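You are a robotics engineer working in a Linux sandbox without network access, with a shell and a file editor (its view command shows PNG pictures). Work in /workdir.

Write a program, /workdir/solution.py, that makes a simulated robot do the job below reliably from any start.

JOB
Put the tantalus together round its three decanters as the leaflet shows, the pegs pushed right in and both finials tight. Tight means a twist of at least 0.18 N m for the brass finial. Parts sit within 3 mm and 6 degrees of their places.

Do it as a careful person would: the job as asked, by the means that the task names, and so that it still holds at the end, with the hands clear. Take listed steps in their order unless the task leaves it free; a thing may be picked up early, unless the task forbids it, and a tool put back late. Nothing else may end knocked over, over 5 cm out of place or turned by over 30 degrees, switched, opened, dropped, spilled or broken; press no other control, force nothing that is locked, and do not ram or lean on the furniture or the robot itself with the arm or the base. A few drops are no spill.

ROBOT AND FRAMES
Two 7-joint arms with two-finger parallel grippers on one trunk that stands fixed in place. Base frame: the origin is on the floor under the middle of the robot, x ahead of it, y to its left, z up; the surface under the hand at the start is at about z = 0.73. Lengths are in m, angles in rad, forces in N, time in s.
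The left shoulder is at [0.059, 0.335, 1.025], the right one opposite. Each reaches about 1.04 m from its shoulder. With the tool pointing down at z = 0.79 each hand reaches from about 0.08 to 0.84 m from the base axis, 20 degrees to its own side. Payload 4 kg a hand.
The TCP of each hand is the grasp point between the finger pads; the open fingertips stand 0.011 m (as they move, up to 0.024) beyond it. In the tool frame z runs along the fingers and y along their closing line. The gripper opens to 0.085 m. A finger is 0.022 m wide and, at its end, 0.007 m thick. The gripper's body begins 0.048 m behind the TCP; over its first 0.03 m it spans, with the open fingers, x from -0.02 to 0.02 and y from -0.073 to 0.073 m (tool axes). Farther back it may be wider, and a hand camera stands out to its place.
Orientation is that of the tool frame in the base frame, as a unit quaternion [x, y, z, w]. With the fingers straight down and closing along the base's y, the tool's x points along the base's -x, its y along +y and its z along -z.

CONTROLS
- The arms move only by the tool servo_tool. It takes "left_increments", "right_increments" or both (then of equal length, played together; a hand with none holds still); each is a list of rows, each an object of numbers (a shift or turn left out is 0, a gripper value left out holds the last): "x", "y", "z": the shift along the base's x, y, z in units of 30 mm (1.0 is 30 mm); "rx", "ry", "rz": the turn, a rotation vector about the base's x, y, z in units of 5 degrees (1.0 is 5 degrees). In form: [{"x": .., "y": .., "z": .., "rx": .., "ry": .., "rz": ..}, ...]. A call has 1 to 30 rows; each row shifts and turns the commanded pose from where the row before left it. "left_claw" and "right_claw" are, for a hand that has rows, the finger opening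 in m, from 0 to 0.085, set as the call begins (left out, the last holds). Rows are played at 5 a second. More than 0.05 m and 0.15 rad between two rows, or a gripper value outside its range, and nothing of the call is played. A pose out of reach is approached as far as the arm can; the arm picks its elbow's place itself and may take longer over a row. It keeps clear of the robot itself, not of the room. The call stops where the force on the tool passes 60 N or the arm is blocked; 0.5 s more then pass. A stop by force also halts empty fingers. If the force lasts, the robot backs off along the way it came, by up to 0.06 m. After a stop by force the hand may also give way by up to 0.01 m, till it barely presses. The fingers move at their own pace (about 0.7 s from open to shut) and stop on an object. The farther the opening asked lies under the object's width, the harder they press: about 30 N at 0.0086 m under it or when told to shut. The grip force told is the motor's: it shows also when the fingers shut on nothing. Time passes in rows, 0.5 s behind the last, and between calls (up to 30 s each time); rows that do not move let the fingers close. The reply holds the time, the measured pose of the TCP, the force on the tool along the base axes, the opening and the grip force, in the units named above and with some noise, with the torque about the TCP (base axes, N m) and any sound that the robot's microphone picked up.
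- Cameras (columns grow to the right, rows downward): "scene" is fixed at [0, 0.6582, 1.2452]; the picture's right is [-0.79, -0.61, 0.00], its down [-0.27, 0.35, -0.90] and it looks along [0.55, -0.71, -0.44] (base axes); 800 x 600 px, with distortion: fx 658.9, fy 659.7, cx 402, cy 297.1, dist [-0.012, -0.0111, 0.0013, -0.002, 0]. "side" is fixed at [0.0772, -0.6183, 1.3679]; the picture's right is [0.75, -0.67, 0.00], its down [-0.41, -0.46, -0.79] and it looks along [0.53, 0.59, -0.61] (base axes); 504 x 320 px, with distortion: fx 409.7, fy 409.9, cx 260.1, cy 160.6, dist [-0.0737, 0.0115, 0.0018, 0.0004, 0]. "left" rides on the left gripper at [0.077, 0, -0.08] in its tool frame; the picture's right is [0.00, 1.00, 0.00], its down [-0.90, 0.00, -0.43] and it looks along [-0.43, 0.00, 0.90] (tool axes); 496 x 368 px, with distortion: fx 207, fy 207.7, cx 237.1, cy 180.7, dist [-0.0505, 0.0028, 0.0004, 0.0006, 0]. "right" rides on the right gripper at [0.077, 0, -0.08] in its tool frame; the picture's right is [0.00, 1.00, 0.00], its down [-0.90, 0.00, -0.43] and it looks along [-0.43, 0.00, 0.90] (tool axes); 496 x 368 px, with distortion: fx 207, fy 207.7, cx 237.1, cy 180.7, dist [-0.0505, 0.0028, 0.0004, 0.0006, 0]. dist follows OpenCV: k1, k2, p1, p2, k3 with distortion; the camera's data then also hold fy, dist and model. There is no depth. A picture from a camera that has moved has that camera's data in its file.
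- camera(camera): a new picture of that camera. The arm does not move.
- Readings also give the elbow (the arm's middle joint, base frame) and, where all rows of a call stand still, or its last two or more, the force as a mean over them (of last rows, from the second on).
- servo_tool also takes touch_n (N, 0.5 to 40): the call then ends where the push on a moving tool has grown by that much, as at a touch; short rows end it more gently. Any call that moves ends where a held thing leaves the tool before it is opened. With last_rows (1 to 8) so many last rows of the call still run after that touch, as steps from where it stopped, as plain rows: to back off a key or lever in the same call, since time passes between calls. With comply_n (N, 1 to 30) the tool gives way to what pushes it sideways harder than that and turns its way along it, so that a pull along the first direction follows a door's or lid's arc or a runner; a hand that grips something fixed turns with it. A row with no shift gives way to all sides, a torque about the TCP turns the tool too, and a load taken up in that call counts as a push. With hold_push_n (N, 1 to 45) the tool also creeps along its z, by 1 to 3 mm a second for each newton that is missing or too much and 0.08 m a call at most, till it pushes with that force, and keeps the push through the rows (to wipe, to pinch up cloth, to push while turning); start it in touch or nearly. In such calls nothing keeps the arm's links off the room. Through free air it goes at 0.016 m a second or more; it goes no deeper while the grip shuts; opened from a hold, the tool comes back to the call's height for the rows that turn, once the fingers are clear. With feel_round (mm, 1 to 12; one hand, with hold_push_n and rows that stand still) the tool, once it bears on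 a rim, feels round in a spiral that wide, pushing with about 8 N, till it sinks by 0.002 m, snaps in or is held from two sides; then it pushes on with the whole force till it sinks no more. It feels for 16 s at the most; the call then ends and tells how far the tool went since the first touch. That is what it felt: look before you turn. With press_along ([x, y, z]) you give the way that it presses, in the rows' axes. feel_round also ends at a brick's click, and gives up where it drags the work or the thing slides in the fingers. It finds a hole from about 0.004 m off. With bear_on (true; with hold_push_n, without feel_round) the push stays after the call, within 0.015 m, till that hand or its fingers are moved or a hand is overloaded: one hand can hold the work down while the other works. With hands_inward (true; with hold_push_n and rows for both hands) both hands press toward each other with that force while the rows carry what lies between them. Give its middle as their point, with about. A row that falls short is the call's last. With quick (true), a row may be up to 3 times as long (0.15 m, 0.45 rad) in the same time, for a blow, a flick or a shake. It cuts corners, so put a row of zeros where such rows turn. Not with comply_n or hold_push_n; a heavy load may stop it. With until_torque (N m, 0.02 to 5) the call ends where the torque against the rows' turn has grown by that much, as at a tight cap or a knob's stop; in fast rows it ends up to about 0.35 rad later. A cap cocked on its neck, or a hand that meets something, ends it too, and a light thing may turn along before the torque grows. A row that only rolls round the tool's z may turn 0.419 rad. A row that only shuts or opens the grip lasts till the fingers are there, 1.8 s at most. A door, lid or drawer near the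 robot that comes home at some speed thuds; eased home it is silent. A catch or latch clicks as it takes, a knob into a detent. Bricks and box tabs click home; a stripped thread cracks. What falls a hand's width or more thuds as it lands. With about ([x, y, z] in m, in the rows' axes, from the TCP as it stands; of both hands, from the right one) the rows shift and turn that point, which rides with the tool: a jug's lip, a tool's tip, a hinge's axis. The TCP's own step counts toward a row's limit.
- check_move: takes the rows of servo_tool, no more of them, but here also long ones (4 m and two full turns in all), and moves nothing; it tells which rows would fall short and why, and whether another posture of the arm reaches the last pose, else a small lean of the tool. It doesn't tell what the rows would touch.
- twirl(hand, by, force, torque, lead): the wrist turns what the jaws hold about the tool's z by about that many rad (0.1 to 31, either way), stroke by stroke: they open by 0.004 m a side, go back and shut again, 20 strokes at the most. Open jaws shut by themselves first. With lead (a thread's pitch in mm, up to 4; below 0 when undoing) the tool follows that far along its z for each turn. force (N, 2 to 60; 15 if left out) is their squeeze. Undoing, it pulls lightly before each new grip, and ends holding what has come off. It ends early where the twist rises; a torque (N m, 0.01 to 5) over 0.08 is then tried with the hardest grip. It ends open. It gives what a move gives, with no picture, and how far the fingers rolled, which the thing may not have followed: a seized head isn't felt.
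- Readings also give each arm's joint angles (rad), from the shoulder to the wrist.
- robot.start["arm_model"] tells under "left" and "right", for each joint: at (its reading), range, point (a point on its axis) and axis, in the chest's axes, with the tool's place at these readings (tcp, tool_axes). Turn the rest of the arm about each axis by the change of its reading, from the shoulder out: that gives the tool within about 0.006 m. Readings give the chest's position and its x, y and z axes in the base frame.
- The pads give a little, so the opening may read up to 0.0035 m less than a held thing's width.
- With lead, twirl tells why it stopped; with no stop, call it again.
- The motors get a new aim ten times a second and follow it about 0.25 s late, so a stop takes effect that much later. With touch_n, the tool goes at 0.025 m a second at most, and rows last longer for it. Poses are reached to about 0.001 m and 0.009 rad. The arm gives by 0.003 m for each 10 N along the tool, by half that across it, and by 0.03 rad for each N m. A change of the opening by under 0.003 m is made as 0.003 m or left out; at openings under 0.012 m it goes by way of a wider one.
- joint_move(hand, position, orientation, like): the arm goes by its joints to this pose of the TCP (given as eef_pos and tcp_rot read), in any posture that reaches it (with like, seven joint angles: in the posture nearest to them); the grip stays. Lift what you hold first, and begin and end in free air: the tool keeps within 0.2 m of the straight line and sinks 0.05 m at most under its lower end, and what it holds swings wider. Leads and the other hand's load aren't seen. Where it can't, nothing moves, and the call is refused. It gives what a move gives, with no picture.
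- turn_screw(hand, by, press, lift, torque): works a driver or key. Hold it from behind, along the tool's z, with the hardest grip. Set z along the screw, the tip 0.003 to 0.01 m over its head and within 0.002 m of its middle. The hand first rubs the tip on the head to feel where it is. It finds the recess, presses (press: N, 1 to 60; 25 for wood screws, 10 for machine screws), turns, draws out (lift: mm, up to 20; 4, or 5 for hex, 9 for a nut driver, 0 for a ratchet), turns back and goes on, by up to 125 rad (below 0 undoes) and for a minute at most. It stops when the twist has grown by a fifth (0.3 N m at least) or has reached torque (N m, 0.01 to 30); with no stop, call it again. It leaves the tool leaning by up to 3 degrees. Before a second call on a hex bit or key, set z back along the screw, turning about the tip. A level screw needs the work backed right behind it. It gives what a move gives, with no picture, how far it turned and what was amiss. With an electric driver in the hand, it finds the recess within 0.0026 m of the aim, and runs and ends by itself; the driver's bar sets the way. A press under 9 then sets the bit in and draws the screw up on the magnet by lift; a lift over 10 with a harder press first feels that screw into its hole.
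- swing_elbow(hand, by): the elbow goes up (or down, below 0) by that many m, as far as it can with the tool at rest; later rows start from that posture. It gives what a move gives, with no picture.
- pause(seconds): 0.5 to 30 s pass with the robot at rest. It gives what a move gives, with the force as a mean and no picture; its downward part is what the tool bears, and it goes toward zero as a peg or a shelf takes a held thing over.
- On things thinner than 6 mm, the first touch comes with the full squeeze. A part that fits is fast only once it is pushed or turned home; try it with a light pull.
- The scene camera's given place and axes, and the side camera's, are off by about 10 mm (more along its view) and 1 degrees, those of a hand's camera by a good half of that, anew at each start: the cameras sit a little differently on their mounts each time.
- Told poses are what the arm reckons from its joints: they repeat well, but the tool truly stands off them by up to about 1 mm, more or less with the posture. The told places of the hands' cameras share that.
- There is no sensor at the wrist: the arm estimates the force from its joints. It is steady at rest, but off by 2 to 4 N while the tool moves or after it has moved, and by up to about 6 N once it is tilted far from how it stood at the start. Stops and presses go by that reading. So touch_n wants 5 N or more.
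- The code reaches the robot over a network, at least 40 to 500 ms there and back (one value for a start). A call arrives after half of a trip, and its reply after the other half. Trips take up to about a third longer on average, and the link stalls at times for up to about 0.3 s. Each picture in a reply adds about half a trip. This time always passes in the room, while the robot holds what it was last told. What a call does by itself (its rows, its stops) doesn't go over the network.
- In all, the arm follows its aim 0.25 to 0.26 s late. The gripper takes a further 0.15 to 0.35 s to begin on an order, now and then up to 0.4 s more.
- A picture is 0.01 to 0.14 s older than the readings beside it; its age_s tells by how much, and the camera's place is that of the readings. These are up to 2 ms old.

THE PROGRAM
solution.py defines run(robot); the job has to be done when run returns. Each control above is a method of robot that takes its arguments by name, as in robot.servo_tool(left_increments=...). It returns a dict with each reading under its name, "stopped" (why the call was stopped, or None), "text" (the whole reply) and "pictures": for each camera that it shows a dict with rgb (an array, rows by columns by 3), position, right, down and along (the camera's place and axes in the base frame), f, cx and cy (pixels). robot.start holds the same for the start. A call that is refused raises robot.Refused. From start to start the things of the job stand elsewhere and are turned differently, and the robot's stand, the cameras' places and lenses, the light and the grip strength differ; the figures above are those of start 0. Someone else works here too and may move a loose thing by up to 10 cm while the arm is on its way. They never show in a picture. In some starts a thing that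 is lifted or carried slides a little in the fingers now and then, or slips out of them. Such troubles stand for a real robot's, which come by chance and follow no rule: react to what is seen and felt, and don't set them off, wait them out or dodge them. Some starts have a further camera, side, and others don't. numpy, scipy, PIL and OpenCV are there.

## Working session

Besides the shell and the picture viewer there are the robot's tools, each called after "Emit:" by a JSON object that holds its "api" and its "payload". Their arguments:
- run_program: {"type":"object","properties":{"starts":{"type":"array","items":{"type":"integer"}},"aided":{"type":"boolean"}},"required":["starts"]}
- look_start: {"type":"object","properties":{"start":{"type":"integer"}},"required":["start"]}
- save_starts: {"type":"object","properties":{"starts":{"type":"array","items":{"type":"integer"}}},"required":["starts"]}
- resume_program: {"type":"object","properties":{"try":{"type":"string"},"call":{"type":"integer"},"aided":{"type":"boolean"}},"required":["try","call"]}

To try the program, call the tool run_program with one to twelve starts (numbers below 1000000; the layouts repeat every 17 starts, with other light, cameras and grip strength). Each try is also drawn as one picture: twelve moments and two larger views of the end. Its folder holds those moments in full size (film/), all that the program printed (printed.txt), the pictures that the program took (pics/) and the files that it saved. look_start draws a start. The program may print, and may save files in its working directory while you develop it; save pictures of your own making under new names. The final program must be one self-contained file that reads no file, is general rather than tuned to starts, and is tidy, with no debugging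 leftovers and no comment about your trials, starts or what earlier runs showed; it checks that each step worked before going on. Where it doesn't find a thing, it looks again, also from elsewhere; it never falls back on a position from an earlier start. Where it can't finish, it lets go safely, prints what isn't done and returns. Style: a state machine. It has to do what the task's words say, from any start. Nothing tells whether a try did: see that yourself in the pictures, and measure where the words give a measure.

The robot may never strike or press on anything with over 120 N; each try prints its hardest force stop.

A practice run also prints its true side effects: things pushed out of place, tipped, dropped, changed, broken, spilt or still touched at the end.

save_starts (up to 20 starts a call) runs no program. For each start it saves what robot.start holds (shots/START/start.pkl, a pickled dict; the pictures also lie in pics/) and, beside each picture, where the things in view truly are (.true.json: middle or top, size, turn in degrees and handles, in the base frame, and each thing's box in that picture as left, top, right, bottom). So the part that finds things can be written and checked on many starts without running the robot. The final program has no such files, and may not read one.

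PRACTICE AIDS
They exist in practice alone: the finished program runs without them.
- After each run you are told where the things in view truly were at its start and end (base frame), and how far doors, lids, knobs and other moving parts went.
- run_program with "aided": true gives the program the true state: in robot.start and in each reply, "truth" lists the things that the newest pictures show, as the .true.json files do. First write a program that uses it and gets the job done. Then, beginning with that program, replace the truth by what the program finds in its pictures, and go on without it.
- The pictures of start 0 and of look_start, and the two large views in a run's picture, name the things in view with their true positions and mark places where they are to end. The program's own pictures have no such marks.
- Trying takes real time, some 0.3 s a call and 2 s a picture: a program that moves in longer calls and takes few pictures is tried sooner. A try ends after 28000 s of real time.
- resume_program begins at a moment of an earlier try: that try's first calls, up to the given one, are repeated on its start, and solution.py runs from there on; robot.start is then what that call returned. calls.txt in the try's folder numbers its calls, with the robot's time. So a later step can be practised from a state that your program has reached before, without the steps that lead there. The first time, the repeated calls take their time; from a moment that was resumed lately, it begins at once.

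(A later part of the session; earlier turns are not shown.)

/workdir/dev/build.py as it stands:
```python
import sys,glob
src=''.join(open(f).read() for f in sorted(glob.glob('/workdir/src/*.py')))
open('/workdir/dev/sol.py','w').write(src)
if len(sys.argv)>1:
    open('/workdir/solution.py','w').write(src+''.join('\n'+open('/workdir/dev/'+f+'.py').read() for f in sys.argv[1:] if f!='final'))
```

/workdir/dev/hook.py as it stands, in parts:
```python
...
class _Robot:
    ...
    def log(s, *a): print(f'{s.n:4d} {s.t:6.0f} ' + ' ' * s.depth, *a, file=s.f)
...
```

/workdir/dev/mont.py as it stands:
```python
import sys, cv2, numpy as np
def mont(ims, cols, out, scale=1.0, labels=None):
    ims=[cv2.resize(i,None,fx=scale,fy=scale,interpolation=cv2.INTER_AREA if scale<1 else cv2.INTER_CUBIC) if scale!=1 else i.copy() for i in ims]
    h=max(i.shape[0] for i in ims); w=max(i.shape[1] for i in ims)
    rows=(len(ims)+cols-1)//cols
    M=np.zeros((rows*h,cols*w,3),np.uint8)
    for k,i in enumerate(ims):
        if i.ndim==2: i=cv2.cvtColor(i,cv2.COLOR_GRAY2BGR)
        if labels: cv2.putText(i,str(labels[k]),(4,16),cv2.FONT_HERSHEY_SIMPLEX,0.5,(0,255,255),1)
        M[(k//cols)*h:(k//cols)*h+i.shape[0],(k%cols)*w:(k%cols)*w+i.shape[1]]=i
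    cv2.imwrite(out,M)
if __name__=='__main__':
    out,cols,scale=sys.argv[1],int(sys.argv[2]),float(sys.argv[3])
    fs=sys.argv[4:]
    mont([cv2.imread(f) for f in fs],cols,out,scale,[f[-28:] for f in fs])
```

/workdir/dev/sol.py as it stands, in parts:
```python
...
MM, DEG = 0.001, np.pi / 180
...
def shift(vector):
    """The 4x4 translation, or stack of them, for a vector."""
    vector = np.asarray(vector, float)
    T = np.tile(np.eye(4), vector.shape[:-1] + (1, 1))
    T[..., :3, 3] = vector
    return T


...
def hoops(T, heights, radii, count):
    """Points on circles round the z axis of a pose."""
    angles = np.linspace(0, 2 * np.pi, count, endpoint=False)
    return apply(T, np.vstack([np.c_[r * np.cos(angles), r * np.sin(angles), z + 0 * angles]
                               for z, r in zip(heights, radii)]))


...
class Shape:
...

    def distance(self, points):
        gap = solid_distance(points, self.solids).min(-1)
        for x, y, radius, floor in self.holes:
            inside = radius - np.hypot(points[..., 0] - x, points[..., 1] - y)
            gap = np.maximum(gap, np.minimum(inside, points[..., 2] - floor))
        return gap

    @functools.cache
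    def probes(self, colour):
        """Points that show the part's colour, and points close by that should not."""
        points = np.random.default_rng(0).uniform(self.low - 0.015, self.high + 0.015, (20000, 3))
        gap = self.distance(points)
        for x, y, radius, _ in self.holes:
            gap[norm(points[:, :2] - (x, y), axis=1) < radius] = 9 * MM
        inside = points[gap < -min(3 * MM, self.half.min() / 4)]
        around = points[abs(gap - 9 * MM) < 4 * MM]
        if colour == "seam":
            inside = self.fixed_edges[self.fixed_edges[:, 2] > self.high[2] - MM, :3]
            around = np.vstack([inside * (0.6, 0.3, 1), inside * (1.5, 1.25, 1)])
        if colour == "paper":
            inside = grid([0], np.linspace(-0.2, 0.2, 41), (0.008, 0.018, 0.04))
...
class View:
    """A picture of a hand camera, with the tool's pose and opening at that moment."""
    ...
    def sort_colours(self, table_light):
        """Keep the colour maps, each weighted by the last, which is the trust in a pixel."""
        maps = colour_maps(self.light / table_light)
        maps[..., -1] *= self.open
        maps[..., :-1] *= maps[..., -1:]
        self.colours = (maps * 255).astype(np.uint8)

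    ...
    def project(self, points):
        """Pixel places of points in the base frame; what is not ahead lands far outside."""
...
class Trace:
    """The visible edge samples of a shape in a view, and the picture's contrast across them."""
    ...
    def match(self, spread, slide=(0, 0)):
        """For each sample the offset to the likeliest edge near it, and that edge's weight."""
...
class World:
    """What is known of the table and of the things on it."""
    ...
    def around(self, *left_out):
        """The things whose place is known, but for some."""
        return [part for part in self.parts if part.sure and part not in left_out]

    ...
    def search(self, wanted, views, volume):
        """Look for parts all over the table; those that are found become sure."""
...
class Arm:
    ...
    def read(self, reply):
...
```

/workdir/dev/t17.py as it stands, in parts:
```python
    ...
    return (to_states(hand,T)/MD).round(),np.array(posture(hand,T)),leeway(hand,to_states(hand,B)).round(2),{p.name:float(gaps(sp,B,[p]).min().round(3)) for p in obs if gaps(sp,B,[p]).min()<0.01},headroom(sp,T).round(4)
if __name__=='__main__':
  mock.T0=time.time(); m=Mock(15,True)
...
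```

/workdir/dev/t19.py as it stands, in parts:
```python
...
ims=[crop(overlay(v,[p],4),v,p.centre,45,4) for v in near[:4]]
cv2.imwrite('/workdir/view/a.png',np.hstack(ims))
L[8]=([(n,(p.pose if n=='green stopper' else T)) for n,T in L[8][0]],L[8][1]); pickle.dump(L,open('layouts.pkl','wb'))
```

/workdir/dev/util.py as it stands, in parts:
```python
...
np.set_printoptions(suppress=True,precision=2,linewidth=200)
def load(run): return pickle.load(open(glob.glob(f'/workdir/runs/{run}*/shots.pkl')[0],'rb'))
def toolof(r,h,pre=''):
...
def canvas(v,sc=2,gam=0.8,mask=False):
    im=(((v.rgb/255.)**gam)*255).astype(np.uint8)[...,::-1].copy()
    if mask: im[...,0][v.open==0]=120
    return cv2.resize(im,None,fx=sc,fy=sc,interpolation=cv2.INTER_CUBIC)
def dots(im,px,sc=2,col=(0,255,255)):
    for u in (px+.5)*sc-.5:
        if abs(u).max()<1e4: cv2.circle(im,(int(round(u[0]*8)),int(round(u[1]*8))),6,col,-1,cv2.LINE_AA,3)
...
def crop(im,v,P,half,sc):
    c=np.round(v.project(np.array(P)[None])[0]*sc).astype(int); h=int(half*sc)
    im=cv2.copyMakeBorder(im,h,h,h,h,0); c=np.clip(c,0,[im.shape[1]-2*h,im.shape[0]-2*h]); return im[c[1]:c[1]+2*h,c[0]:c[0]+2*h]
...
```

```bash
cd /workdir/runs/019_start0 && sed -n 216,330p log.txt | grep -v " go [lr]" | cut -c6-150 | sed 's/  */ /g' | head -75; grep -n "SETBACK\|STOPPED\|SOUND\|short\|OFF" log.txt | cut -c1-200
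```

```text
 543 r [5.2 0.1 0.3] F [-1. 0.7 -0.8] | l [ 0.1 -0.1 0. ] F [ 1.4 -0.3 1.5]
 545 r [ 3. 0.1 -0.6] F [-5.2 1.7 -0.3] | l [ 1.8 -0.1 0.4] F [ 5.2 -1.1 1.2]
 547 r [ 1.4 0.5 -0.3] F [-8.4 1.3 -1.7] | l [0.3 0.3 0.4] F [10. -1.9 0.7]
 549 r [ 2.7 -0.4 1. ] F [-11. 1.3 -0.2] | l [-1.1 0.5 0. ] F [12.8 -0.2 0.7]
 550 r [ 3.3 -0.4 -1. ] F [-10.1 0.4 -0.6] | l [-0.4 -0.2 0. ] F [12.6 0.4 1.1]
 552 r [-2.4 -2. 0.9] F [-4.1 0.7 -2.5] | l [-2.3 -0.4 -0.6] F [7.8 1.6 5.1]
 554 r [-0.6 0.6 0.4] F [-0.6 -0.7 -2.3] | l [-0.2 0.1 -0.1] F [4.1 3.2 6.3]
 554 -> gone 20.5 False
 554 push 41.5 lim 21
 556 r [1.8 1.1 0.9] F [-8.4 -0.8 0.6] | l [ 1.1 -0.5 -1.7] F [7.7 0.6 3.1]
 558 r [ 3.5 -0.4 -0.4] F [-9.8 1. 0.8] | l [0.1 0.1 0.1] F [10.5 -1. -1.5]
 559 r [ 4.6 -0.3 -0.6] F [-9. 2.2 0.4] | l [-1.4 1. 1. ] F [11.2 -1.4 0.6]
 561 r [ 6.8 -1.8 -0.1] F [-9.5 2.6 -1.8] | l [ 0.9 -0.6 1.1] F [11.7 0.1 1.2]
 563 r [ 4.7 0. -0.3] F [-10.8 2. -1.5] | l [-0.7 0. 0.3] F [13.2 -0.4 1.9]
 565 r [ 5.8 -0.5 0.1] F [-10.2 1.2 -1.2] | l [-0.1 0.1 0. ] F [11.4 -0.1 1.8]
 566 r [6.2 0.2 0.4] F [-10. 1.6 -1.5] | l [0.3 0. 0. ] F [10.8 0.7 2.7]
 568 r [ 5.9 -0.2 -0.4] F [-10.3 2.3 -2.1] | l [ 0. -0.2 0. ] F [11.1 -0.7 4.2]
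 570 r [ 3.4 -0.1 0.1] F [-9.7 1.2 -3.4] | l [0.1 0.1 0. ] F [10.5 -0.4 5.4]
 572 r [-2.5 -0.9 -0.3] F [-3. 1.4 -5.2] | l [-2.3 0.1 -0.6] F [6.8 1.7 7. ]
 572 -> gone 42.4 False
 577 drive_home 
 577 inspect 
 577 fit plinth q 0.96 x1 d [-4.8 -1.8 0. 0. 0. 2.1] err [-0.6 0.1 -0.1] tilt 0/0 yaw -90.6/-91.0
 577 fit peg q 0.71 x1 d [ 5. 3.6 -0.8 -0. 1.4 1.6] err [0.4 1.2 0.2] tilt 91/90
 577 -> out 16.7
 586 push 28.7 lim 28
 588 r [ 5. 0.3 -0.4] F [-1.4 1.3 1.6] | l [0. 0. 0.] F [2.6 2.2 1.1]
 590 r [ 2.7 0.9 -0.3] F [-6.6 1.5 1.6] | l [2.2 0.1 0.6] F [4.3 0.6 1.3]
 591 r [ 0.7 -0.4 -0.3] F [-10.9 0.5 1.4] | l [0.3 0.1 0.2] F [9.3 0.1 2.2]
 593 r [ 2.9 -1.5 0.4] F [-12.3 1.4 1.5] | l [-0.3 0.3 0. ] F [12.6 0. 3. ]
 595 r [4.2 0.7 0.5] F [-11.9 -0.1 2. ] | l [-1.2 0.5 0. ] F [15. 0.8 0.8]
 597 r [ 5.2 -0.6 -0.5] F [-12.8 -0.6 2.2] | l [-0.5 -0.1 0.1] F [14.1 1.9 2.6]
 599 r [2.1 0.3 0.8] F [-16.8 -2.3 1.1] | l [-0.2 0. -0.2] F [14.3 2.1 3.1]
 600 r [ 2.8 1.3 -0.3] F [-21.2 -2.8 0.6] | l [ 2. -0.2 0. ] F [18.6 1.6 1.2]
 602 r [ 0.5 0.1 -0.1] F [-25. -2.4 0.9] | l [0.1 0.1 0.1] F [23.4 1.3 2.1]
 604 r [ 0. -0.1 -0.2] F [-27.7 -1.1 2.6] | l [ 0.2 0.1 -0.2] F [26.8 2.9 3.1]
 606 r [-4.1 -2.5 -0.1] F [-23. -0.4 0.5] | l [-3.6 -1.3 -0.3] F [27.5 2.4 2.8]
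 608 r [-1.7 -0.8 -0.1] F [-19.3 -1.8 0.8] | l [-1.5 -0.6 -0.1] F [22.2 2.8 5.3]
 609 r [-0.1 0.2 0.2] F [-13.7 -2.6 -1. ] | l [-0.1 -0.2 -0.6] F [16.2 2.4 6.8]
 611 r [-0.3 0.5 1. ] F [-10. -3.8 -0.4] | l [ 0.3 -0.3 -1.2] F [12.1 2.3 6.6]
 613 r [-0.3 1.4 0.9] F [-6.7 -4.6 0.7] | l [-0.5 0.2 -0.7] F [9.4 1.4 5.4]
 615 r [-0.4 0.4 0.2] F [-2.1 -2. -0. ] | l [-0.3 0.2 -0.5] F [ 3.6 -0.7 1.3]
 615 -> gone 23.5 True
 619 inspect 
 619 fit plinth q 0.97 x1 d [-2.7 -1.1 0. 0. 0. 0.7] err [-0.4 -0. -0.1] tilt 0/0 yaw -90.0/-90.0
 619 fit peg q 0.88 x1 d [ 0.1 0.7 0. -0. 0. -0.1] err [0.1 0.7 0.5] tilt 90/90
 619 -> out -0.1
 623 PEGS cpu 41
 629 take finial right [ 401. -117. 756. -0. 15. 330.] -> [ 464. -272. 756. 0. 15. 330.] stop
 631 fit finial q 0.65 x1 d [-0.1 0. 0. 0. 0. 0. ] err [0. 0.5 0. ] tilt 0/0
 635 fit finial q 0.76 x1 d [ 0.6 -0.2 0. 0. 0. 0. ] err [0.6 0.3 0. ] tilt 0/0
 643 -> w 25.6 F [-0.6 1.4 -0.3]
 646 put_down 
 646 fit finial held q 0.63 x1 d [-1.2 0.8 -0.5 0. 0.1 -0. ] err [-0.1 0.3 -0.4] tilt 0/0
 648 lower F [ 0.5 1.5 -0.6]
 654 -> [ 0.3 0.2 -0.3 0.1 0.1 0. ] F [0.2 0.2 0.2]
 657 fit finial q 0.92 x1 d [ 0.3 -0. 0. 0. 0. 0. ] err [0.5 0.2 0. ] tilt 0/0
 657 PEGS cpu 43
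 660 take peg left [336. -38. 761. 0. -20. -1.] -> [ 472. -135. 764. -0. -20. 0.] 
 664 fit peg q 0.93 x1 d [ 0.9 0.8 -0. -0. 0. 1.2] err [0.6 0.4 0.6] tilt 90/90
 669 fit peg q 0.98 x1 d [-0.4 0. -0. 0. 0. -0.1] err [0.2 0.4 0.6] tilt 90/90
 678 fit peg q 0.81 x1 d [ 0.5 -0.3 -0. 0. 0. -0.1] err [0.7 0.1 0.6] tilt 90/90
 686 -> w 15.6 F [-0.5 0.2 0.1]
 689 fit plinth q 1.00 x1 d [0. 0.9 0. 0. 0. 0. ] err [-0.3 0.9 -0.1] tilt 0/0 yaw -90.0/-90.0
 689 back_up 
 699 -> [ 618 -147 766 -34 -10 171] F [0. 1.3 0.9]
 699 feed 
 699 line_up 
 699 fit peg held q 0.81 x1 d [ 0.1 0.2 0.3 0. 0.2 -0.1] err [ 1. -0. 0.6] tilt 90/90
 699 fit plinth q 0.94 x1 d [-0.1 0.6 0. 0. 0. -0.3] err [ 0.5 1.5 -0.1] tilt 0/0 yaw -90.3/-90.0
 703 fit peg held q 0.92 x1 d [-0. 0. -0. 0. 0.1 -0.1] err [ 0.6 -0.1 0.3] tilt 90/90
 703 fit plinth q 0.95 x2 d [-0.7 -1.1 0. 0. 0. 0.2] err [-0.2 0.4 -0.1] tilt 0/0 yaw -90.1/-90.0
 708 fit peg held q 0.96 x1 d [-0. 0. -0. -0. 0.1 -0. ] err [ 0.7 -0. -0.2] tilt 90/90
 708 fit plinth q 0.95 x3 d [0.3 0.6 0. 0. 0. 0. ] err [ 0.1 1. -0.1] tilt 0/0 yaw -90.1/-90.0
 718 push 20.0 lim 14
138: 240    361    STOPPED stopped in row 5 (right hand): the held thing left the tool; the commanded pose is now the measured one
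139: 240    361   SETBACK the red decanter slipped out of the fingers
511: 822   1138   SETBACK the blue stopper does not go in
612:1010   1352   SETBACK the green stopper does not go in
809:1326   1738   SETBACK the blue stopper does not go in
918:1473   1945     short: right hand would fall short row 12, 13 (row 12: joint 1, 7 at its end (1 is at the shoulder); short by 0.047 m and 0.017 rad; another posture of the arm reaches the last pos
932:1500   1981   SETBACK the plinth is not where it was
994:1578   2091   SETBACK the plinth is not where it was
1048:1648   2185   STOPPED stopped in row 7 (right hand): the held thing left the tool; the commanded pose is now the measured one
1049:1648   2185   SETBACK the bar slipped out of the fingers
1099:1707   2273   SETBACK the hands don't get at the bar
1109:1711   2281   SETBACK the hands don't get at the bar
1118:1713   2284   SETBACK the hands don't get at the bar
1127:1715   2287   SETBACK the hands don't get at the bar
1136:1717   2290   SETBACK the hands don't get at the bar
```

```bash
cd /workdir/runs/019_start0 && sed -n 415,462p log.txt | grep -v " go [lr]" | cut -c1-150 | sed 's/  */ /g' | head -75; sed -n 511,530p log.txt | cut -c1-150 | sed 's/  */ /g'
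```

```text
 646 954 take blue stopper right [380. 78. 778. 0. 0. 285.] -> [553. -76. 915. 0. 0. 283.] 
 649 958 fit blue stopper q 0.76 x1 d [ 0.6 -0.7 0. 0. 0. 0. ] err [ 0.5 -0.6 0. ] tilt 0/0
 655 966 fit blue stopper q 0.69 x1 d [ 0. 0.8 0. 0. 0. -0. ] err [0.5 0.2 0. ] tilt 0/0
 661 975 -> w 29.5 F [ 2. -0.6 -0.7]
 663 979 insert 
 663 979 line_up 
 664 979 fit blue stopper held q 0.58 x1 d [ 0. -0. 0.2 0.1 0.1 -0. ] err [-0.2 0.4 -0.1] tilt 0/0
 664 979 fit plinth q 0.59 x1 d [-0.1 1.4 0. 0. 0. -0.1] err [-0. 2. -0.1] tilt 0/0 yaw -92.1/-92.0
 666 981 fit blue stopper held q 0.60 x1 d [-0.1 0.4 -0.1 0.1 0.1 -0. ] err [-0.2 0.5 -0.1] tilt 0/0
 666 981 fit plinth q 0.56 x2 d [-0.3 -0.2 0. 0. 0. -0.1] err [-0.3 1.8 -0.1] tilt 0/0 yaw -92.2/-92.0
 670 985 fit blue stopper held q 0.68 x1 d [ 0.2 -0.1 -0.9 0.1 0.6 0. ] err [ 0.5 0.2 -0.7] tilt 1/0
 670 985 fit plinth q 0.58 x3 d [ 0. 0.1 0. 0. 0. -0. ] err [-0.3 1.9 -0.1] tilt 0/0 yaw -92.2/-92.0
 675 990 fit blue stopper held q 0.69 x1 d [ 0.2 -0. 0.1 0. 0. 0. ] err [-0.5 0.4 -0.7] tilt 0/1
 675 990 fit plinth q 0.58 x4 d [-0.1 0.1 0. 0. 0. 0. ] err [-0.4 1.9 -0.1] tilt 0/0 yaw -92.2/-92.0
 680 996 lower F [ 0.8 1. -1.2]
 682 999 -> [-0.6 -0.2 4.3 0.1 0.1 -0. ] F [-0.2 0.7 -0.5]
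 683 999 fit blue stopper held q 0.81 x1 d [-0.2 -0.2 0. -0. 0.1 0. ] err [ 0.3 0.1 -0.5] tilt 0/1
 684 1001 line_up 
 685 1001 fit blue stopper held q 0.77 x1 d [ 0.1 0.2 -0.1 0. 0.1 0. ] err [-0.2 0.4 -1. ] tilt 0/1
 685 1001 fit plinth q 0.58 x1 d [-0.5 -0.1 0. 0. 0. 0.1] err [-0.9 1.8 -0.1] tilt 0/0 yaw -92.1/-92.0
 690 1006 fit blue stopper held q 0.77 x1 d [-0.7 1.9 4.4 -7.1 -1.5 0. ] err [-1. 2.1 4. ] tilt 8/1
 690 1006 fit plinth q 0.56 x2 d [-0. -0.2 0. 0. 0. -0. ] err [-0.9 1.6 -0.1] tilt 0/0 yaw -92.1/-92.0
 694 1009 fit blue stopper held q 0.80 x1 d [-0.1 0.2 -0.1 0. -0. 0. ] err [-1. 2. 4.1] tilt 0/7
 694 1009 fit plinth q 0.56 x1 d [ 0.5 0.2 0. 0. 0. -0.3] err [-0.5 1.8 -0.1] tilt 0/0 yaw -92.4/-92.0
 702 1018 lower F [-1.3 -0.8 0.4]
 704 1021 -> [ 0.5 0.3 8.9 -0.1 -0. -0. ] F [-1.4 -1. 0.3]
 705 1021 fit blue stopper held q 0.75 x1 d [ 0. -0.1 0. -0.1 -0. -0. ] err [-0.9 2.1 3.9] tilt 0/7
 706 1022 line_up 
 707 1022 fit blue stopper held q 0.75 x1 d [-0.1 0. -0. 0. 0. -0. ] err [-1. 2.2 4.4] tilt 0/7
 707 1022 fit plinth q 0.57 x1 d [-0.1 -0.1 0. 0. 0. -0.1] err [-0.5 1.7 -0.1] tilt 0/0 yaw -92.5/-92.0
 711 1026 fit blue stopper held q 0.75 x1 d [ 0. 0.1 0. 0.1 0. -0. ] err [-0.5 2.1 4. ] tilt 0/7
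 711 1026 fit plinth q 0.54 x2 d [-0. -0.1 0. 0. 0. -0. ] err [-0.6 1.6 -0.1] tilt 0/0 yaw -92.5/-92.0
 715 1031 lower F [ 1.2 -0.8 -0.8]
 717 1034 -> [ 0.3 0.1 8.3 0. -0.1 -0.1] F [-0.3 -0.7 -0. ]
 718 1034 fit blue stopper held q 0.65 x1 d [ 0.1 0.1 0.1 -0. -0. -0. ] err [-0.5 2.2 4.5] tilt 0/7
 719 1035 line_up 
 720 1035 fit blue stopper held q 0.70 x1 d [-0. 0.1 0.1 0. -0. -0. ] err [-0.9 2.9 4.1] tilt 0/7
 720 1035 fit plinth q 0.51 x1 d [-0. 0.1 0. 0. 0. 0.1] err [-0.6 1.7 -0.1] tilt 0/0 yaw -92.4/-92.0
 725 1042 lower F [ 0.3 1. -0.6]
 727 1044 -> [ 0.2 0.3 8.9 0. -0.1 -0. ] F [-0. 0.4 0.1]
 728 1044 fit blue stopper held q 0.84 x1 d [-0.3 0.9 1.6 -1.5 -0.5 -0. ] err [-0.6 3.4 5.5] tilt 1/7
 729 1045 line_up 
 730 1045 fit blue stopper held q 0.65 x1 d [-0. -0.1 -0. 0.1 0. -0. ] err [-0.6 2.8 5.9] tilt 1/7
 730 1045 fit plinth q 0.54 x1 d [ 0.2 -0.1 0. 0. 0. -0.1] err [-0.4 1.6 -0.1] tilt 0/0 yaw -92.5/-92.0
 735 1050 fit blue stopper held q 0.70 x1 d [ 0. -0.2 0.1 -0. 0.1 -0. ] err [-0.5 3.3 5.9] tilt 0/8
 822 1138 SETBACK the blue stopper does not go in
 822 1138 RECOVER cpu 60
 824 1144 put_anywhere 
 826 1149 go r [ 610 -364 805 2 8 285] n3 6s twist 265/288
 826 1149 put_down 
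 827 1149 fit blue stopper held q 0.76 x1 d [-0.1 -0. -0. 0.1 -0. -0. ] err [0.3 0.1 2.8] tilt 0/9
 831 1154 lower F [ 0.9 -1.1 0.1]
 834 1159 -> [ 0.2 0.1 3.4 -0.3 0.2 0.1] F [ 0.7 -0.2 0.1]
 837 1163 fit blue stopper q 0.93 x1 d [-0.2 4.5 0. 0. 0. 0. ] err [-0. 0.6 0. ] tilt 0/0
 839 1166 go r [ 299 -419 1050 0 0 290] n2 4s twist 290/291
 839 1166 MAKE_ROOM cpu 61
 839 1166 POSTS cpu 61
 839 1166 MOVE_PLINTH cpu 61
 839 1166 PEGS cpu 61
 839 1166 DECANTERS cpu 61
 839 1166 STOPPERS cpu 61
 840 1166 take green stopper left [478. 292. 778. 0. 0. 75.] -> [560. 67. 915. 0. 0. 73.] 
 842 1170 go l [478 292 833 0 0 75] n2 3s twist 54/97
 843 1170 fit green stopper q 0.71 x1 d [-0.1 -0.6 0. 0. 0. 0. ] err [-0.1 -0.7 0. ] tilt 0/0
 847 1176 fit green stopper q 0.82 x1 d [0.3 0.7 0. 0. 0. 0. ] err [ 0.2 -0. 0. ] tilt 0/0
```

```bash
cd /workdir/dev && cat > rv.py <<'EOF'
from util import *
def records(run):
    d=glob.glob(f'/workdir/runs/{run}')[0]; R=[]
    with open(d+'/fits.pkl','rb') as f:
        while True:
            try: r=pickle.load(f); r['dir']=d; R.append(r)
            except EOFError: return R
def view(r,meta):
    n,hand,told,tool,width=meta
    f=glob.glob(f"{r['dir']}/pics/{n:03d}_{hand}.png")[0]; p=json.load(open(f[:-4]+'.json')); p['rgb']=cv2.imread(f)[...,::-1]
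    v=View(p,r['mounts'][hand],tool,width); v.told=told; v.sort_colours(r['lights'][hand]); v.n=n; return v
def restore(r):
    w=World()
    for p,(pose,sure) in zip(w.parts,r['world']): p.pose,p.sure=pose,sure
    return w,w.parts[r['part']],[view(r,m) for m in r['views']]
def shot(r,sc=3,half=70,names=None,full=False,k=-1,gam=0.6):
    w,p,V=restore(r); p.pose=r['pose']; v=V[k]; im=canvas(v,sc,gam)
    for q in [p]+[q for q in w.around(p) if names and any(n in q.name for n in names)]:
        t=Trace(v,q.shape,q.pose,w.around(q),3)
        if len(t.local):
            o,wt=t.match(1.0); ok=(wt>0.2)&(abs(o)<0.9); dots(im,t.pixels[ok],sc,(0,255,0)); dots(im,t.pixels[~ok],sc,(255,0,255))
    im=im if full else crop(im,v,p.centre,half,sc).copy()
    cv2.putText(im,f"{r['n']} {p.name} {r['quality']:.2f}",(4,14),0,0.5,(255,255,255)); return im
def find(R,n,name=''):
    W=World(); return [r for r in R if r['n']==n and name in W.parts[r['part']].name][0]
def tile(ims,cols):
    ims=list(ims); ims+=[0*ims[0]]*(-len(ims)%cols); cv2.imwrite('/workdir/view/a.png',np.vstack([np.hstack(ims[i:i+cols]) for i in range(0,len(ims),cols)]))
if __name__=='__main__':
    R=records(sys.argv[1]); half=int(sys.argv[2]); ims=[]
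    for a in sys.argv[3:]:
        n,name,*more=a.split(':'); ims.append(shot(find(R,int(n),name),sc=2 if half==0 else max(1,round(200/half)),half=half,names=more,full=half==0))
    tile(ims,min(len(ims),2 if half==0 else 4))
EOF
python3 rv.py 019_start0 50 655:stopper 664:stopper:blue 675:stopper:blue 683:stopper:blue 685:stopper:blue 690:stopper:blue 705:stopper:blue 728:stopper:blue
```

```text
Traceback (most recent call last):
  File "/workdir/dev/rv.py", line 31, in <module>
    n,name,*more=a.split(':'); ims.append(shot(find(R,int(n),name),sc=2 if half==0 else max(1,round(200/half)),half=half,names=more,full=half==0))
                                          ~~~~^^^^^^^^^^^^^^^^^^^^^^^^^^^^^^^^^^^^^^^^^^^^^^^^^^^^^^^^^^^^^^^^^^^^^^^^^^^^^^^^^^^^^^^^^^^^^^^^^^^
  File "/workdir/dev/rv.py", line 17, in shot
    w,p,V=restore(r); p.pose=r['pose']; v=V[k]; im=canvas(v,sc,gam)
          ~~~~~~~^^^
  File "/workdir/dev/rv.py", line 15, in restore
    return w,w.parts[r['part']],[view(r,m) for m in r['views']]
                                 ~~~~^^^^^
  File "/workdir/dev/rv.py", line 10, in view
    f=glob.glob(f"{r['dir']}/pics/{n:03d}_{hand}.png")[0]; p=json.load(open(f[:-4]+'.json')); p['rgb']=cv2.imread(f)[...,::-1]
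      ~~~~~~~~~~~~~~~~~~~~~~~~~~~~~~~~~~~~~~~~~~~~~~~~^^^
IndexError: list index out of range
```

View /workdir/view/a.png

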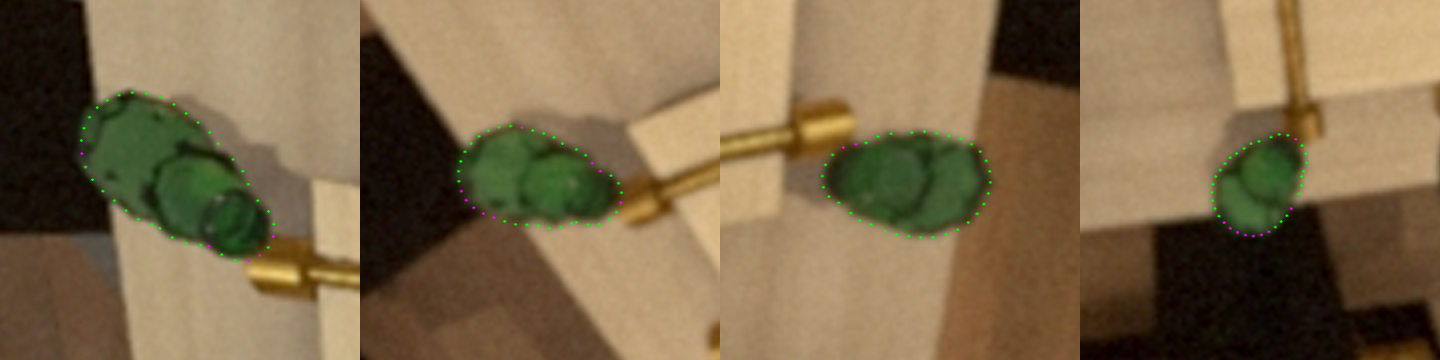

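```bash
cd /workdir/runs/019_start0; ls pics/*.png | wc -l; ls pics/*.png | tail -50 | xargs -n1 basename | tr '\n' ' '; grep -c camera calls.txt; sed -n 650,656p calls.txt; du -sh .
```

```text
305
737_right.png 739_right.png 744_right.png 748_right.png 759_right.png 761_right.png 765_right.png 772_right.png 774_right.png 783_right.png 785_right.png 790_right.png 800_right.png 802_right.png 807_right.png 811_right.png 818_right.png 820_right.png 825_right.png 827_right.png 835_right.png 837_right.png 842_right.png 850_right.png 852_right.png 855_right.png 862_right.png 864_right.png 869_right.png 877_right.png 883_right.png 894_right.png 900_left.png 904_left.png 913_left.png 918_left.png 920_left.png 928_left.png 930_left.png 942_left.png 944_left.png 949_left.png 955_left.png 957_left.png 962_left.png 973_left.png 975_left.png 986_left.png 988_left.png 993_left.png 301
650 959.8 s servo_tool
651 961.0 s servo_tool
652 962.2 s servo_tool
653 963.4 s servo_tool
654 966.5 s servo_tool
655 966.6 s camera
656 967.9 s servo_tool
80M	.
```

```bash
cd /workdir/runs/019_start0; ls pics/*.png | xargs -n1 basename | grep "^6[4-7]" | tr '\n' ' '; grep camera calls.txt | grep "^6[4-7][0-9] " | tr '\n' ' '; cd ../../dev; sed -i 's/{n:03d}_{hand}/{n+1:03d}_{hand}/' rv.py; python3 rv.py 019_start0 50 655:stopper 664:stopper:blue 675:stopper:blue 683:stopper:blue 685:stopper:blue 690:stopper:blue 705:stopper:blue 728:stopper:blue
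```

```text
644_right.png 652_right.png 654_right.png 660_right.png 663_right.png 669_left.png 673_left.png 640 946.4 s camera 643 950.3 s camera 649 958.5 s camera 655 966.6 s camera 664 979.4 s camera 666 980.8 s camera 670 984.8 s camera 675 990.0 s camera Traceback (most recent call last):
  File "/workdir/dev/rv.py", line 31, in <module>
    n,name,*more=a.split(':'); ims.append(shot(find(R,int(n),name),sc=2 if half==0 else max(1,round(200/half)),half=half,names=more,full=half==0))
                                          ~~~~^^^^^^^^^^^^^^^^^^^^^^^^^^^^^^^^^^^^^^^^^^^^^^^^^^^^^^^^^^^^^^^^^^^^^^^^^^^^^^^^^^^^^^^^^^^^^^^^^^^
  File "/workdir/dev/rv.py", line 17, in shot
    w,p,V=restore(r); p.pose=r['pose']; v=V[k]; im=canvas(v,sc,gam)
          ~~~~~~~^^^
  File "/workdir/dev/rv.py", line 15, in restore
    return w,w.parts[r['part']],[view(r,m) for m in r['views']]
                                 ~~~~^^^^^
  File "/workdir/dev/rv.py", line 10, in view
    f=glob.glob(f"{r['dir']}/pics/{n+1:03d}_{hand}.png")[0]; p=json.load(open(f[:-4]+'.json')); p['rgb']=cv2.imread(f)[...,::-1]
      ~~~~~~~~~~~~~~~~~~~~~~~~~~~~~~~~~~~~~~~~~~~~~~~~~~^^^
IndexError: list index out of range
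```

```bash
cd /workdir/dev; python3 - <<'EOF'
s=open('rv.py').read()
s=s.replace('''    f=glob.glob(f"{r['dir']}/pics/{n+1:03d}_{hand}.png")[0];''','''    f=picfiles(r['dir'])[n];''')
s=s.replace('def view(','''@functools.cache
def picfiles(d):
    calls=[int(l.split()[0]) for l in open(d+'/calls.txt') if l.split()[-1]=='camera']
    F=sorted((f for f in glob.glob(d+'/pics/*.png') if not os.path.basename(f).startswith('000')),key=lambda f:int(os.path.basename(f).split('_')[0]))
    return dict(zip(calls,F))
def view(''')
open('rv.py','w').write(s)
EOF
python3 rv.py 019_start0 50 655:stopper 664:stopper:blue 675:stopper:blue 683:stopper:blue 685:stopper:blue 690:stopper:blue 705:stopper:blue 728:stopper:blue
```

```text
(no output)
```

View /workdir/view/a.png

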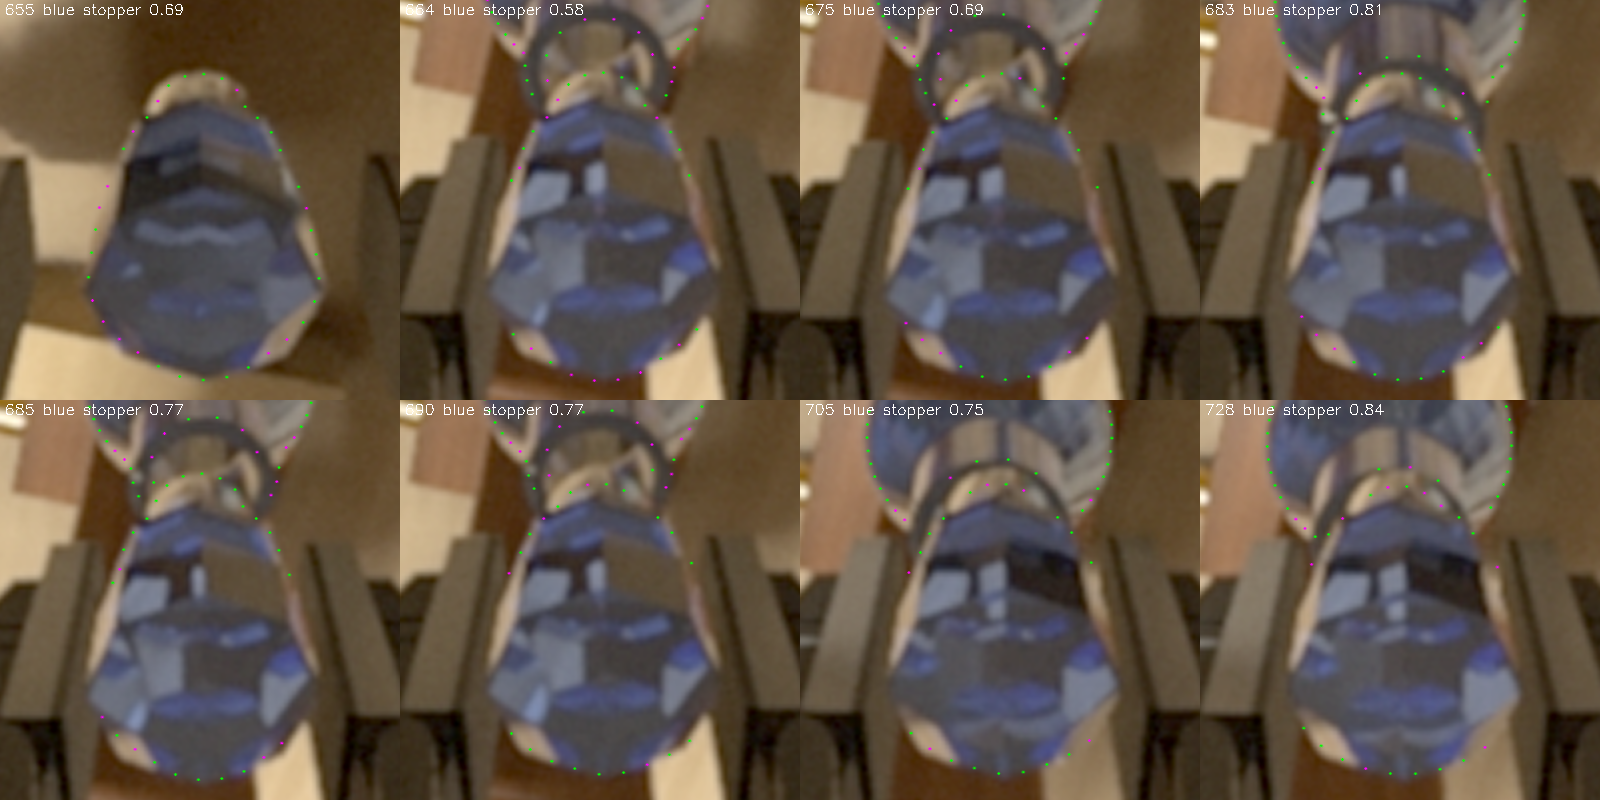

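```bash
cd /workdir/dev; cat > t20.py <<'EOF'
from rv import *
import re
R=records('019_start0'); W=World()
L=open('/workdir/runs/019_start0/log.txt').read().split('\n')
for i,l in enumerate(L):
    if ' lower ' in l and 'stopper held' in L[i+2]:
        n=int(L[i+2].split()[0]); r=find(R,n,'stopper'); name=W.parts[r['part']].name; T={t['name']:t for t in r['truth']}
        d=T[name.replace('stopper','decanter')]; s=T[name]; host=[p for p,q in zip(r['world'],W.parts) if q.name==d['name']][0][0]
        print(n,name,'true off',((np.array(s['centre'])-d['centre'])*1000).round(),'tilt',s.get('tilt'),'dec err',((host[:2,3]-d['centre'][:2])*1000).round(1),'est off',((r['pose']-host)[:3,3]*1000).round(1),re.search(r'\[.*?\]',L[i+1]).group())
EOF
python3 t20.py; grep -n "stopper\|push" ../runs/011_start0/printed.txt ../runs/012_start0/printed.txt | cut -c1-220 | head -20
```

```text
683 blue stopper true off [-2.  3. 94.] tilt 1 dec err [-0.2 -0.1] est off [ -1.6   3.2 134.5] [-0.6 -0.2  4.3  0.1  0.1 -0. ]
705 blue stopper true off [ 1.  2. 94.] tilt 7 dec err [-0.3 -2. ] est off [  0.4   6.  138.8] [ 0.5  0.3  8.9 -0.1 -0.  -0. ]
718 blue stopper true off [ 1.  0. 93.] tilt 7 dec err [-0.7 -2.9] est off [  1.3   5.2 138.4] [ 0.3  0.1  8.3  0.  -0.1 -0.1]
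728 blue stopper true off [ 0.  3. 94.] tilt 7 dec err [-0.8 -2.8] est off [  0.4   8.6 140.4] [ 0.2  0.3  8.9  0.  -0.1 -0. ]
745 blue stopper true off [ 2.  1. 94.] tilt 8 dec err [-0.7 -3. ] est off [  1.5   6.8 140.3] [-1.  -0.7 10.4 -0.1  0.1  0.2]
763 blue stopper true off [-1.  2. 94.] tilt 8 dec err [-0.7 -7.4] est off [ -0.9  11.5 140. ] [-1.   0.3 10.1 -0.2  0.  -0.3]
779 blue stopper true off [ 3.  0. 93.] tilt 9 dec err [-0.7 -8. ] est off [  3.4   9.1 138.6] [-0.1  0.1 10.5 -0.2 -0.  -0.1]
794 blue stopper true off [ 0.  4. 94.] tilt 9 dec err [-0.5 -7.8] est off [  0.1  13.7 138.8] [0.3 0.2 9.  0.1 0.1 0.1]
806 blue stopper true off [ 0.  1. 93.] tilt 9 dec err [-0.5 -7.4] est off [  0.5   9.6 137.8] [ 0.6 -0.2  7.8 -0.3 -0.3  0. ]
821 blue stopper true off [ 3.  5. 94.] tilt 9 dec err [-0.7 -7.9] est off [  4.1  13.1 137.5] [-0.1  0.4  8.9 -0.2 -0.2  0. ]
871 green stopper true off [ 4.  4. 94.] tilt 0 dec err [0.6 2.7] est off [  3.9   1.7 134.5] [ 0.4 -0.1  4.8 -0.3 -0.1 -0.1]
884 green stopper true off [ 4.  4. 94.] tilt 0 dec err [0.3 2.6] est off [  3.7   1.4 134.5] [ 0.2 -0.8  4.5 -0.4 -0.1 -0. ]
897 green stopper true off [ 4.  3. 94.] tilt 1 dec err [0.5 1.5] est off [  3.6   1.3 134.3] [-0.3  0.1  4.7 -0.2 -0.3  0.5]
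915 green stopper true off [ 5.  7. 94.] tilt 0 dec err [1.  1.9] est off [  4.3   5.2 134.4] [ 0.1 -0.1  4.6  0.   0.1  0. ]
928 green stopper true off [ 7.  5. 94.] tilt 1 dec err [0.7 1.2] est off [  6.4   4.  134.5] [ 0.3 -0.6  4.6  0.2 -0.   0. ]
944 green stopper true off [ 4.  6. 94.] tilt 1 dec err [-0.1  1.4] est off [  4.7   4.7 134.3] [ 0.5 -0.3  4.5  0.2  0.1 -0. ]
957 green stopper true off [ 6.  4. 94.] tilt 1 dec err [-0.8  0.4] est off [  7.4   3.6 134.1] [ 0.1  0.2  4.5 -0.1  0.  -0.1]
968 green stopper true off [ 3.  8. 94.] tilt 1 dec err [-0.9  0.5] est off [  4.1   7.6 134.3] [-0.4  0.1  4.7 -0.1  0.1  0. ]
991 green stopper true off [ 3.  3. 94.] tilt 1 dec err [-3.9 -4. ] est off [  6.6   7.4 133.8] [ 0.2  0.7  4.3 -0.2  0.2 -0.1]
1009 green stopper true off [ 5.  6. 94.] tilt 1 dec err [-3.7 -4.1] est off [  9.1  10.5 133.8] [ 0.1  0.4  4.3 -0.2  0.1 -0.1]
1070 green stopper true off [ 0.  0. 87.] tilt 1 dec err [-1.8 -1.4] est off [  2.1   1.8 128.8] [ 0.7 -0.5 -0.6 -0.3 -0.3 -0.2]
1128 red stopper true off [ 0.  1. 90.] tilt 1 dec err [-0.9  2.3] est off [  1.5  -1.8 126.9] [ 0.3  0.3 -3.5  0.1 -0.2 -0. ]
1184 blue stopper true off [ 1.  6. 94.] tilt 0 dec err [-1.9 -7.4] est off [  2.8  13.8 134.7] [ 0.2  0.9  5.2  0.2 -0.1  0. ]
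1214 blue stopper true off [ 0.  4. 94.] tilt 4 dec err [-1.5 -7.3] est off [  1.7  12.2 137.4] [-0.   0.3  7.5  0.2 -0.  -0. ]
1225 blue stopper true off [ 1.  4. 94.] tilt 4 dec err [-1.1 -7. ] est off [  2.   11.3 137.5] [ 0.8  0.9  7.4  0.1 -0.4 -0. ]
1240 blue stopper true off [ 1.  6. 94.] tilt 4 dec err [-0.8 -7.2] est off [  1.8  14.1 137.6] [ 0.9  0.8  8.1  0.  -0.2  0. ]
1256 blue stopper true off [ 1.  4. 94.] tilt 4 dec err [-0.1 -7. ] est off [  1.   12.  137.8] [ 0.5  0.8  8.   0.1 -0.3  0. ]
1266 blue stopper true off [-2.  4. 94.] tilt 4 dec err [-0.  -7.1] est off [ -1.6  11.6 137.7] [ 0.1  0.3  7.8 -0.1  0.1  0. ]
1278 blue stopper true off [ 1.  2. 94.] tilt 4 dec err [ 0.5 -7.1] est off [  0.6   9.6 137.7] [ 0.3  0.4  7.9 -0.1  0.1  0. ]
1287 blue stopper true off [-2.  6. 94.] tilt 4 dec err [ 0.5 -6.9] est off [ -2.4  13.4 137.4] [ 0.4  0.2  8.  -0.3  0.  -0. ]
1301 blue stopper true off [-3.  2. 94.] tilt 5 dec err [-0.1 -7.3] est off [ -2.4  10.3 137.1] [-0.3  0.2  7.9  0.   0.3 -0. ]
1325 blue stopper true off [ 2.  5. 94.] tilt 5 dec err [-0.4 -6.9] est off [  2.1  12.9 137.7] [ 0.1 -0.1  8.2  0.1  0.1  0. ]
1374 blue stopper true off [ 0.  4. 94.] tilt 0 dec err [-0.6 -6.9] est off [ -0.5  12.2 134.3] [ 0.3  0.5  4.6 -0.  -0.1 -0. ]
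1402 blue stopper true off [ 0.  3. 94.] tilt 0 dec err [-2.5 -6.6] est off [  2.2  10.7 133.7] [ 0.2 -0.   4.4 -0.2 -0.1  0. ]
1422 blue stopper true off [ 1.  2. 86.] tilt 1 dec err [-2.3 -6.1] est off [  3.2   8.6 127.5] [ 0.2 -0.4 -2.3  0.  -0.1 -0.1]
../runs/011_start0/printed.txt:9: REL green stopper [-72.   0. 188.] -113.0 0 [ 0.556 -0.066]
../runs/011_start0/printed.txt:11: REL green stopper [-72.   1. 176.] -113.0 0 [ 0.556 -0.066]
../runs/011_start0/printed.txt:12: REL green stopper [-72.   1. 176.] -113.0 1 [ 0.556 -0.066]
```

```bash
cd /workdir/dev; grep "fit .* decanter" ../runs/019_start0/log.txt | cut -c1-130 | sed 's/  */ /g' | sed -n 7,40p; cat > t21.py <<'EOF'
from rv import *
R=records('019_start0'); W=World(); ims=[]
for n,name in [(int(a.split(':')[0]),a.split(':')[1]) for a in sys.argv[1:]]:
    r=[r for r in R if r['n']==n][0]; w,p,V=restore(r); v=V[-1]
    t=[t for t in r['truth'] if t['name']==name+' decanter'][0]; c=np.array(t['centre'])+Z*0.067
    im=canvas(v,6,0.6)
    for rad,col in ((8,(0,0,255)),(10.5,(0,255,255)),(14.4,(0,255,0))): dots(im,v.project(hoops(shift(c),[0],[rad*MM],16)),6,col)
    im=crop(im,v,c,33,6).copy(); cv2.putText(im,str(n),(4,14),0,0.5,(255,255,255)); ims.append(im)
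tile(ims,4)
EOF
```

```text
 537 805 fit blue decanter q 0.90 x1 d [0.2 0.6 0. 0. 0. 0. ] err [-0.4 1.1 -0. ] tilt 0/0
 543 813 fit blue decanter q 0.81 x1 d [0.2 0.2 0. 0. 0. 0. ] err [-0.2 1.4 -0. ] tilt 0/0
 552 827 fit blue decanter held q 0.79 x1 d [-0. 0. 0.2 -0.2 -0. 0. ] err [ 0.4 1.5 -0. ] tilt 0/0
 557 832 fit blue decanter held q 0.72 x1 d [-0. -0.1 0.1 -0. -0. -0. ] err [0.1 1. 0. ] tilt 0/0
 561 836 fit blue decanter held q 0.81 x1 d [-0.2 -1.4 0.6 -0.7 -0.1 -0. ] err [0.4 0.2 0.5] tilt 1/0
 566 841 fit blue decanter held q 0.82 x1 d [-0. -0.1 0.1 0. 0. -0. ] err [-0.4 0.2 0.1] tilt 0/0
 578 855 fit blue decanter held q 0.58 x1 d [ 1. 3. -3. -0.9 0.4 -0. ] err [ 0.8 2.9 -2.9] tilt 1/0
 581 859 fit blue decanter q 0.73 x1 d [-0.1 -0.7 0.5 0.6 -0.2 -0. ] err [ 0.1 0.9 -1.5] tilt 0/0
 587 868 fit red decanter q 0.96 x1 d [-0.7 -0.2 0. 0. 0. -0. ] err [ 0.5 -0.5 -0. ] tilt 0/0
 593 876 fit red decanter q 0.86 x1 d [ 0.3 -0.1 0. 0. 0. -0. ] err [ 0.8 -0.6 -0. ] tilt 0/0
 600 890 fit red decanter held q 0.90 x1 d [-0.4 0.6 0. 0.2 0. -0. ] err [-0.5 -0.4 0.2] tilt 0/0
 602 891 fit red decanter held q 0.94 x1 d [-0.1 0.2 0.3 0.1 -0.1 -0. ] err [ 0.1 -0.1 0.1] tilt 0/0
 608 898 fit red decanter held q 0.93 x1 d [ 0. 0.1 0.3 0. -0.2 0. ] err [-0.3 0.7 -0.2] tilt 0/0
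 611 902 fit red decanter q 0.68 x1 d [-0.1 0.1 -0. 0.3 -0.2 -0. ] err [-0.9 0.7 0.8] tilt 0/0
 617 913 fit green decanter q 0.75 x1 d [1.6 1. 0. 0. 0. 0. ] err [ 1.6 2.4 -0. ] tilt 0/0
 621 919 fit green decanter q 0.63 x1 d [-0.4 -1.4 0. 0. 0. -0. ] err [ 1.2 1. -0. ] tilt 0/0
 630 934 fit green decanter held q 0.81 x1 d [-0.4 -0.2 -0.1 -0.1 0.1 -0. ] err [ 0.5 0.7 -0.5] tilt 0/0
 640 946 fit green decanter held q 0.81 x1 d [ 3. 1.5 1. -0.5 0.1 -0. ] err [3.5 3. 0.1] tilt 0/0
 643 950 fit green decanter q 0.85 x1 d [-0.6 -0.5 -1.8 0.3 -0.2 0. ] err [ 3.1 2.6 -0.7] tilt 0/0
```

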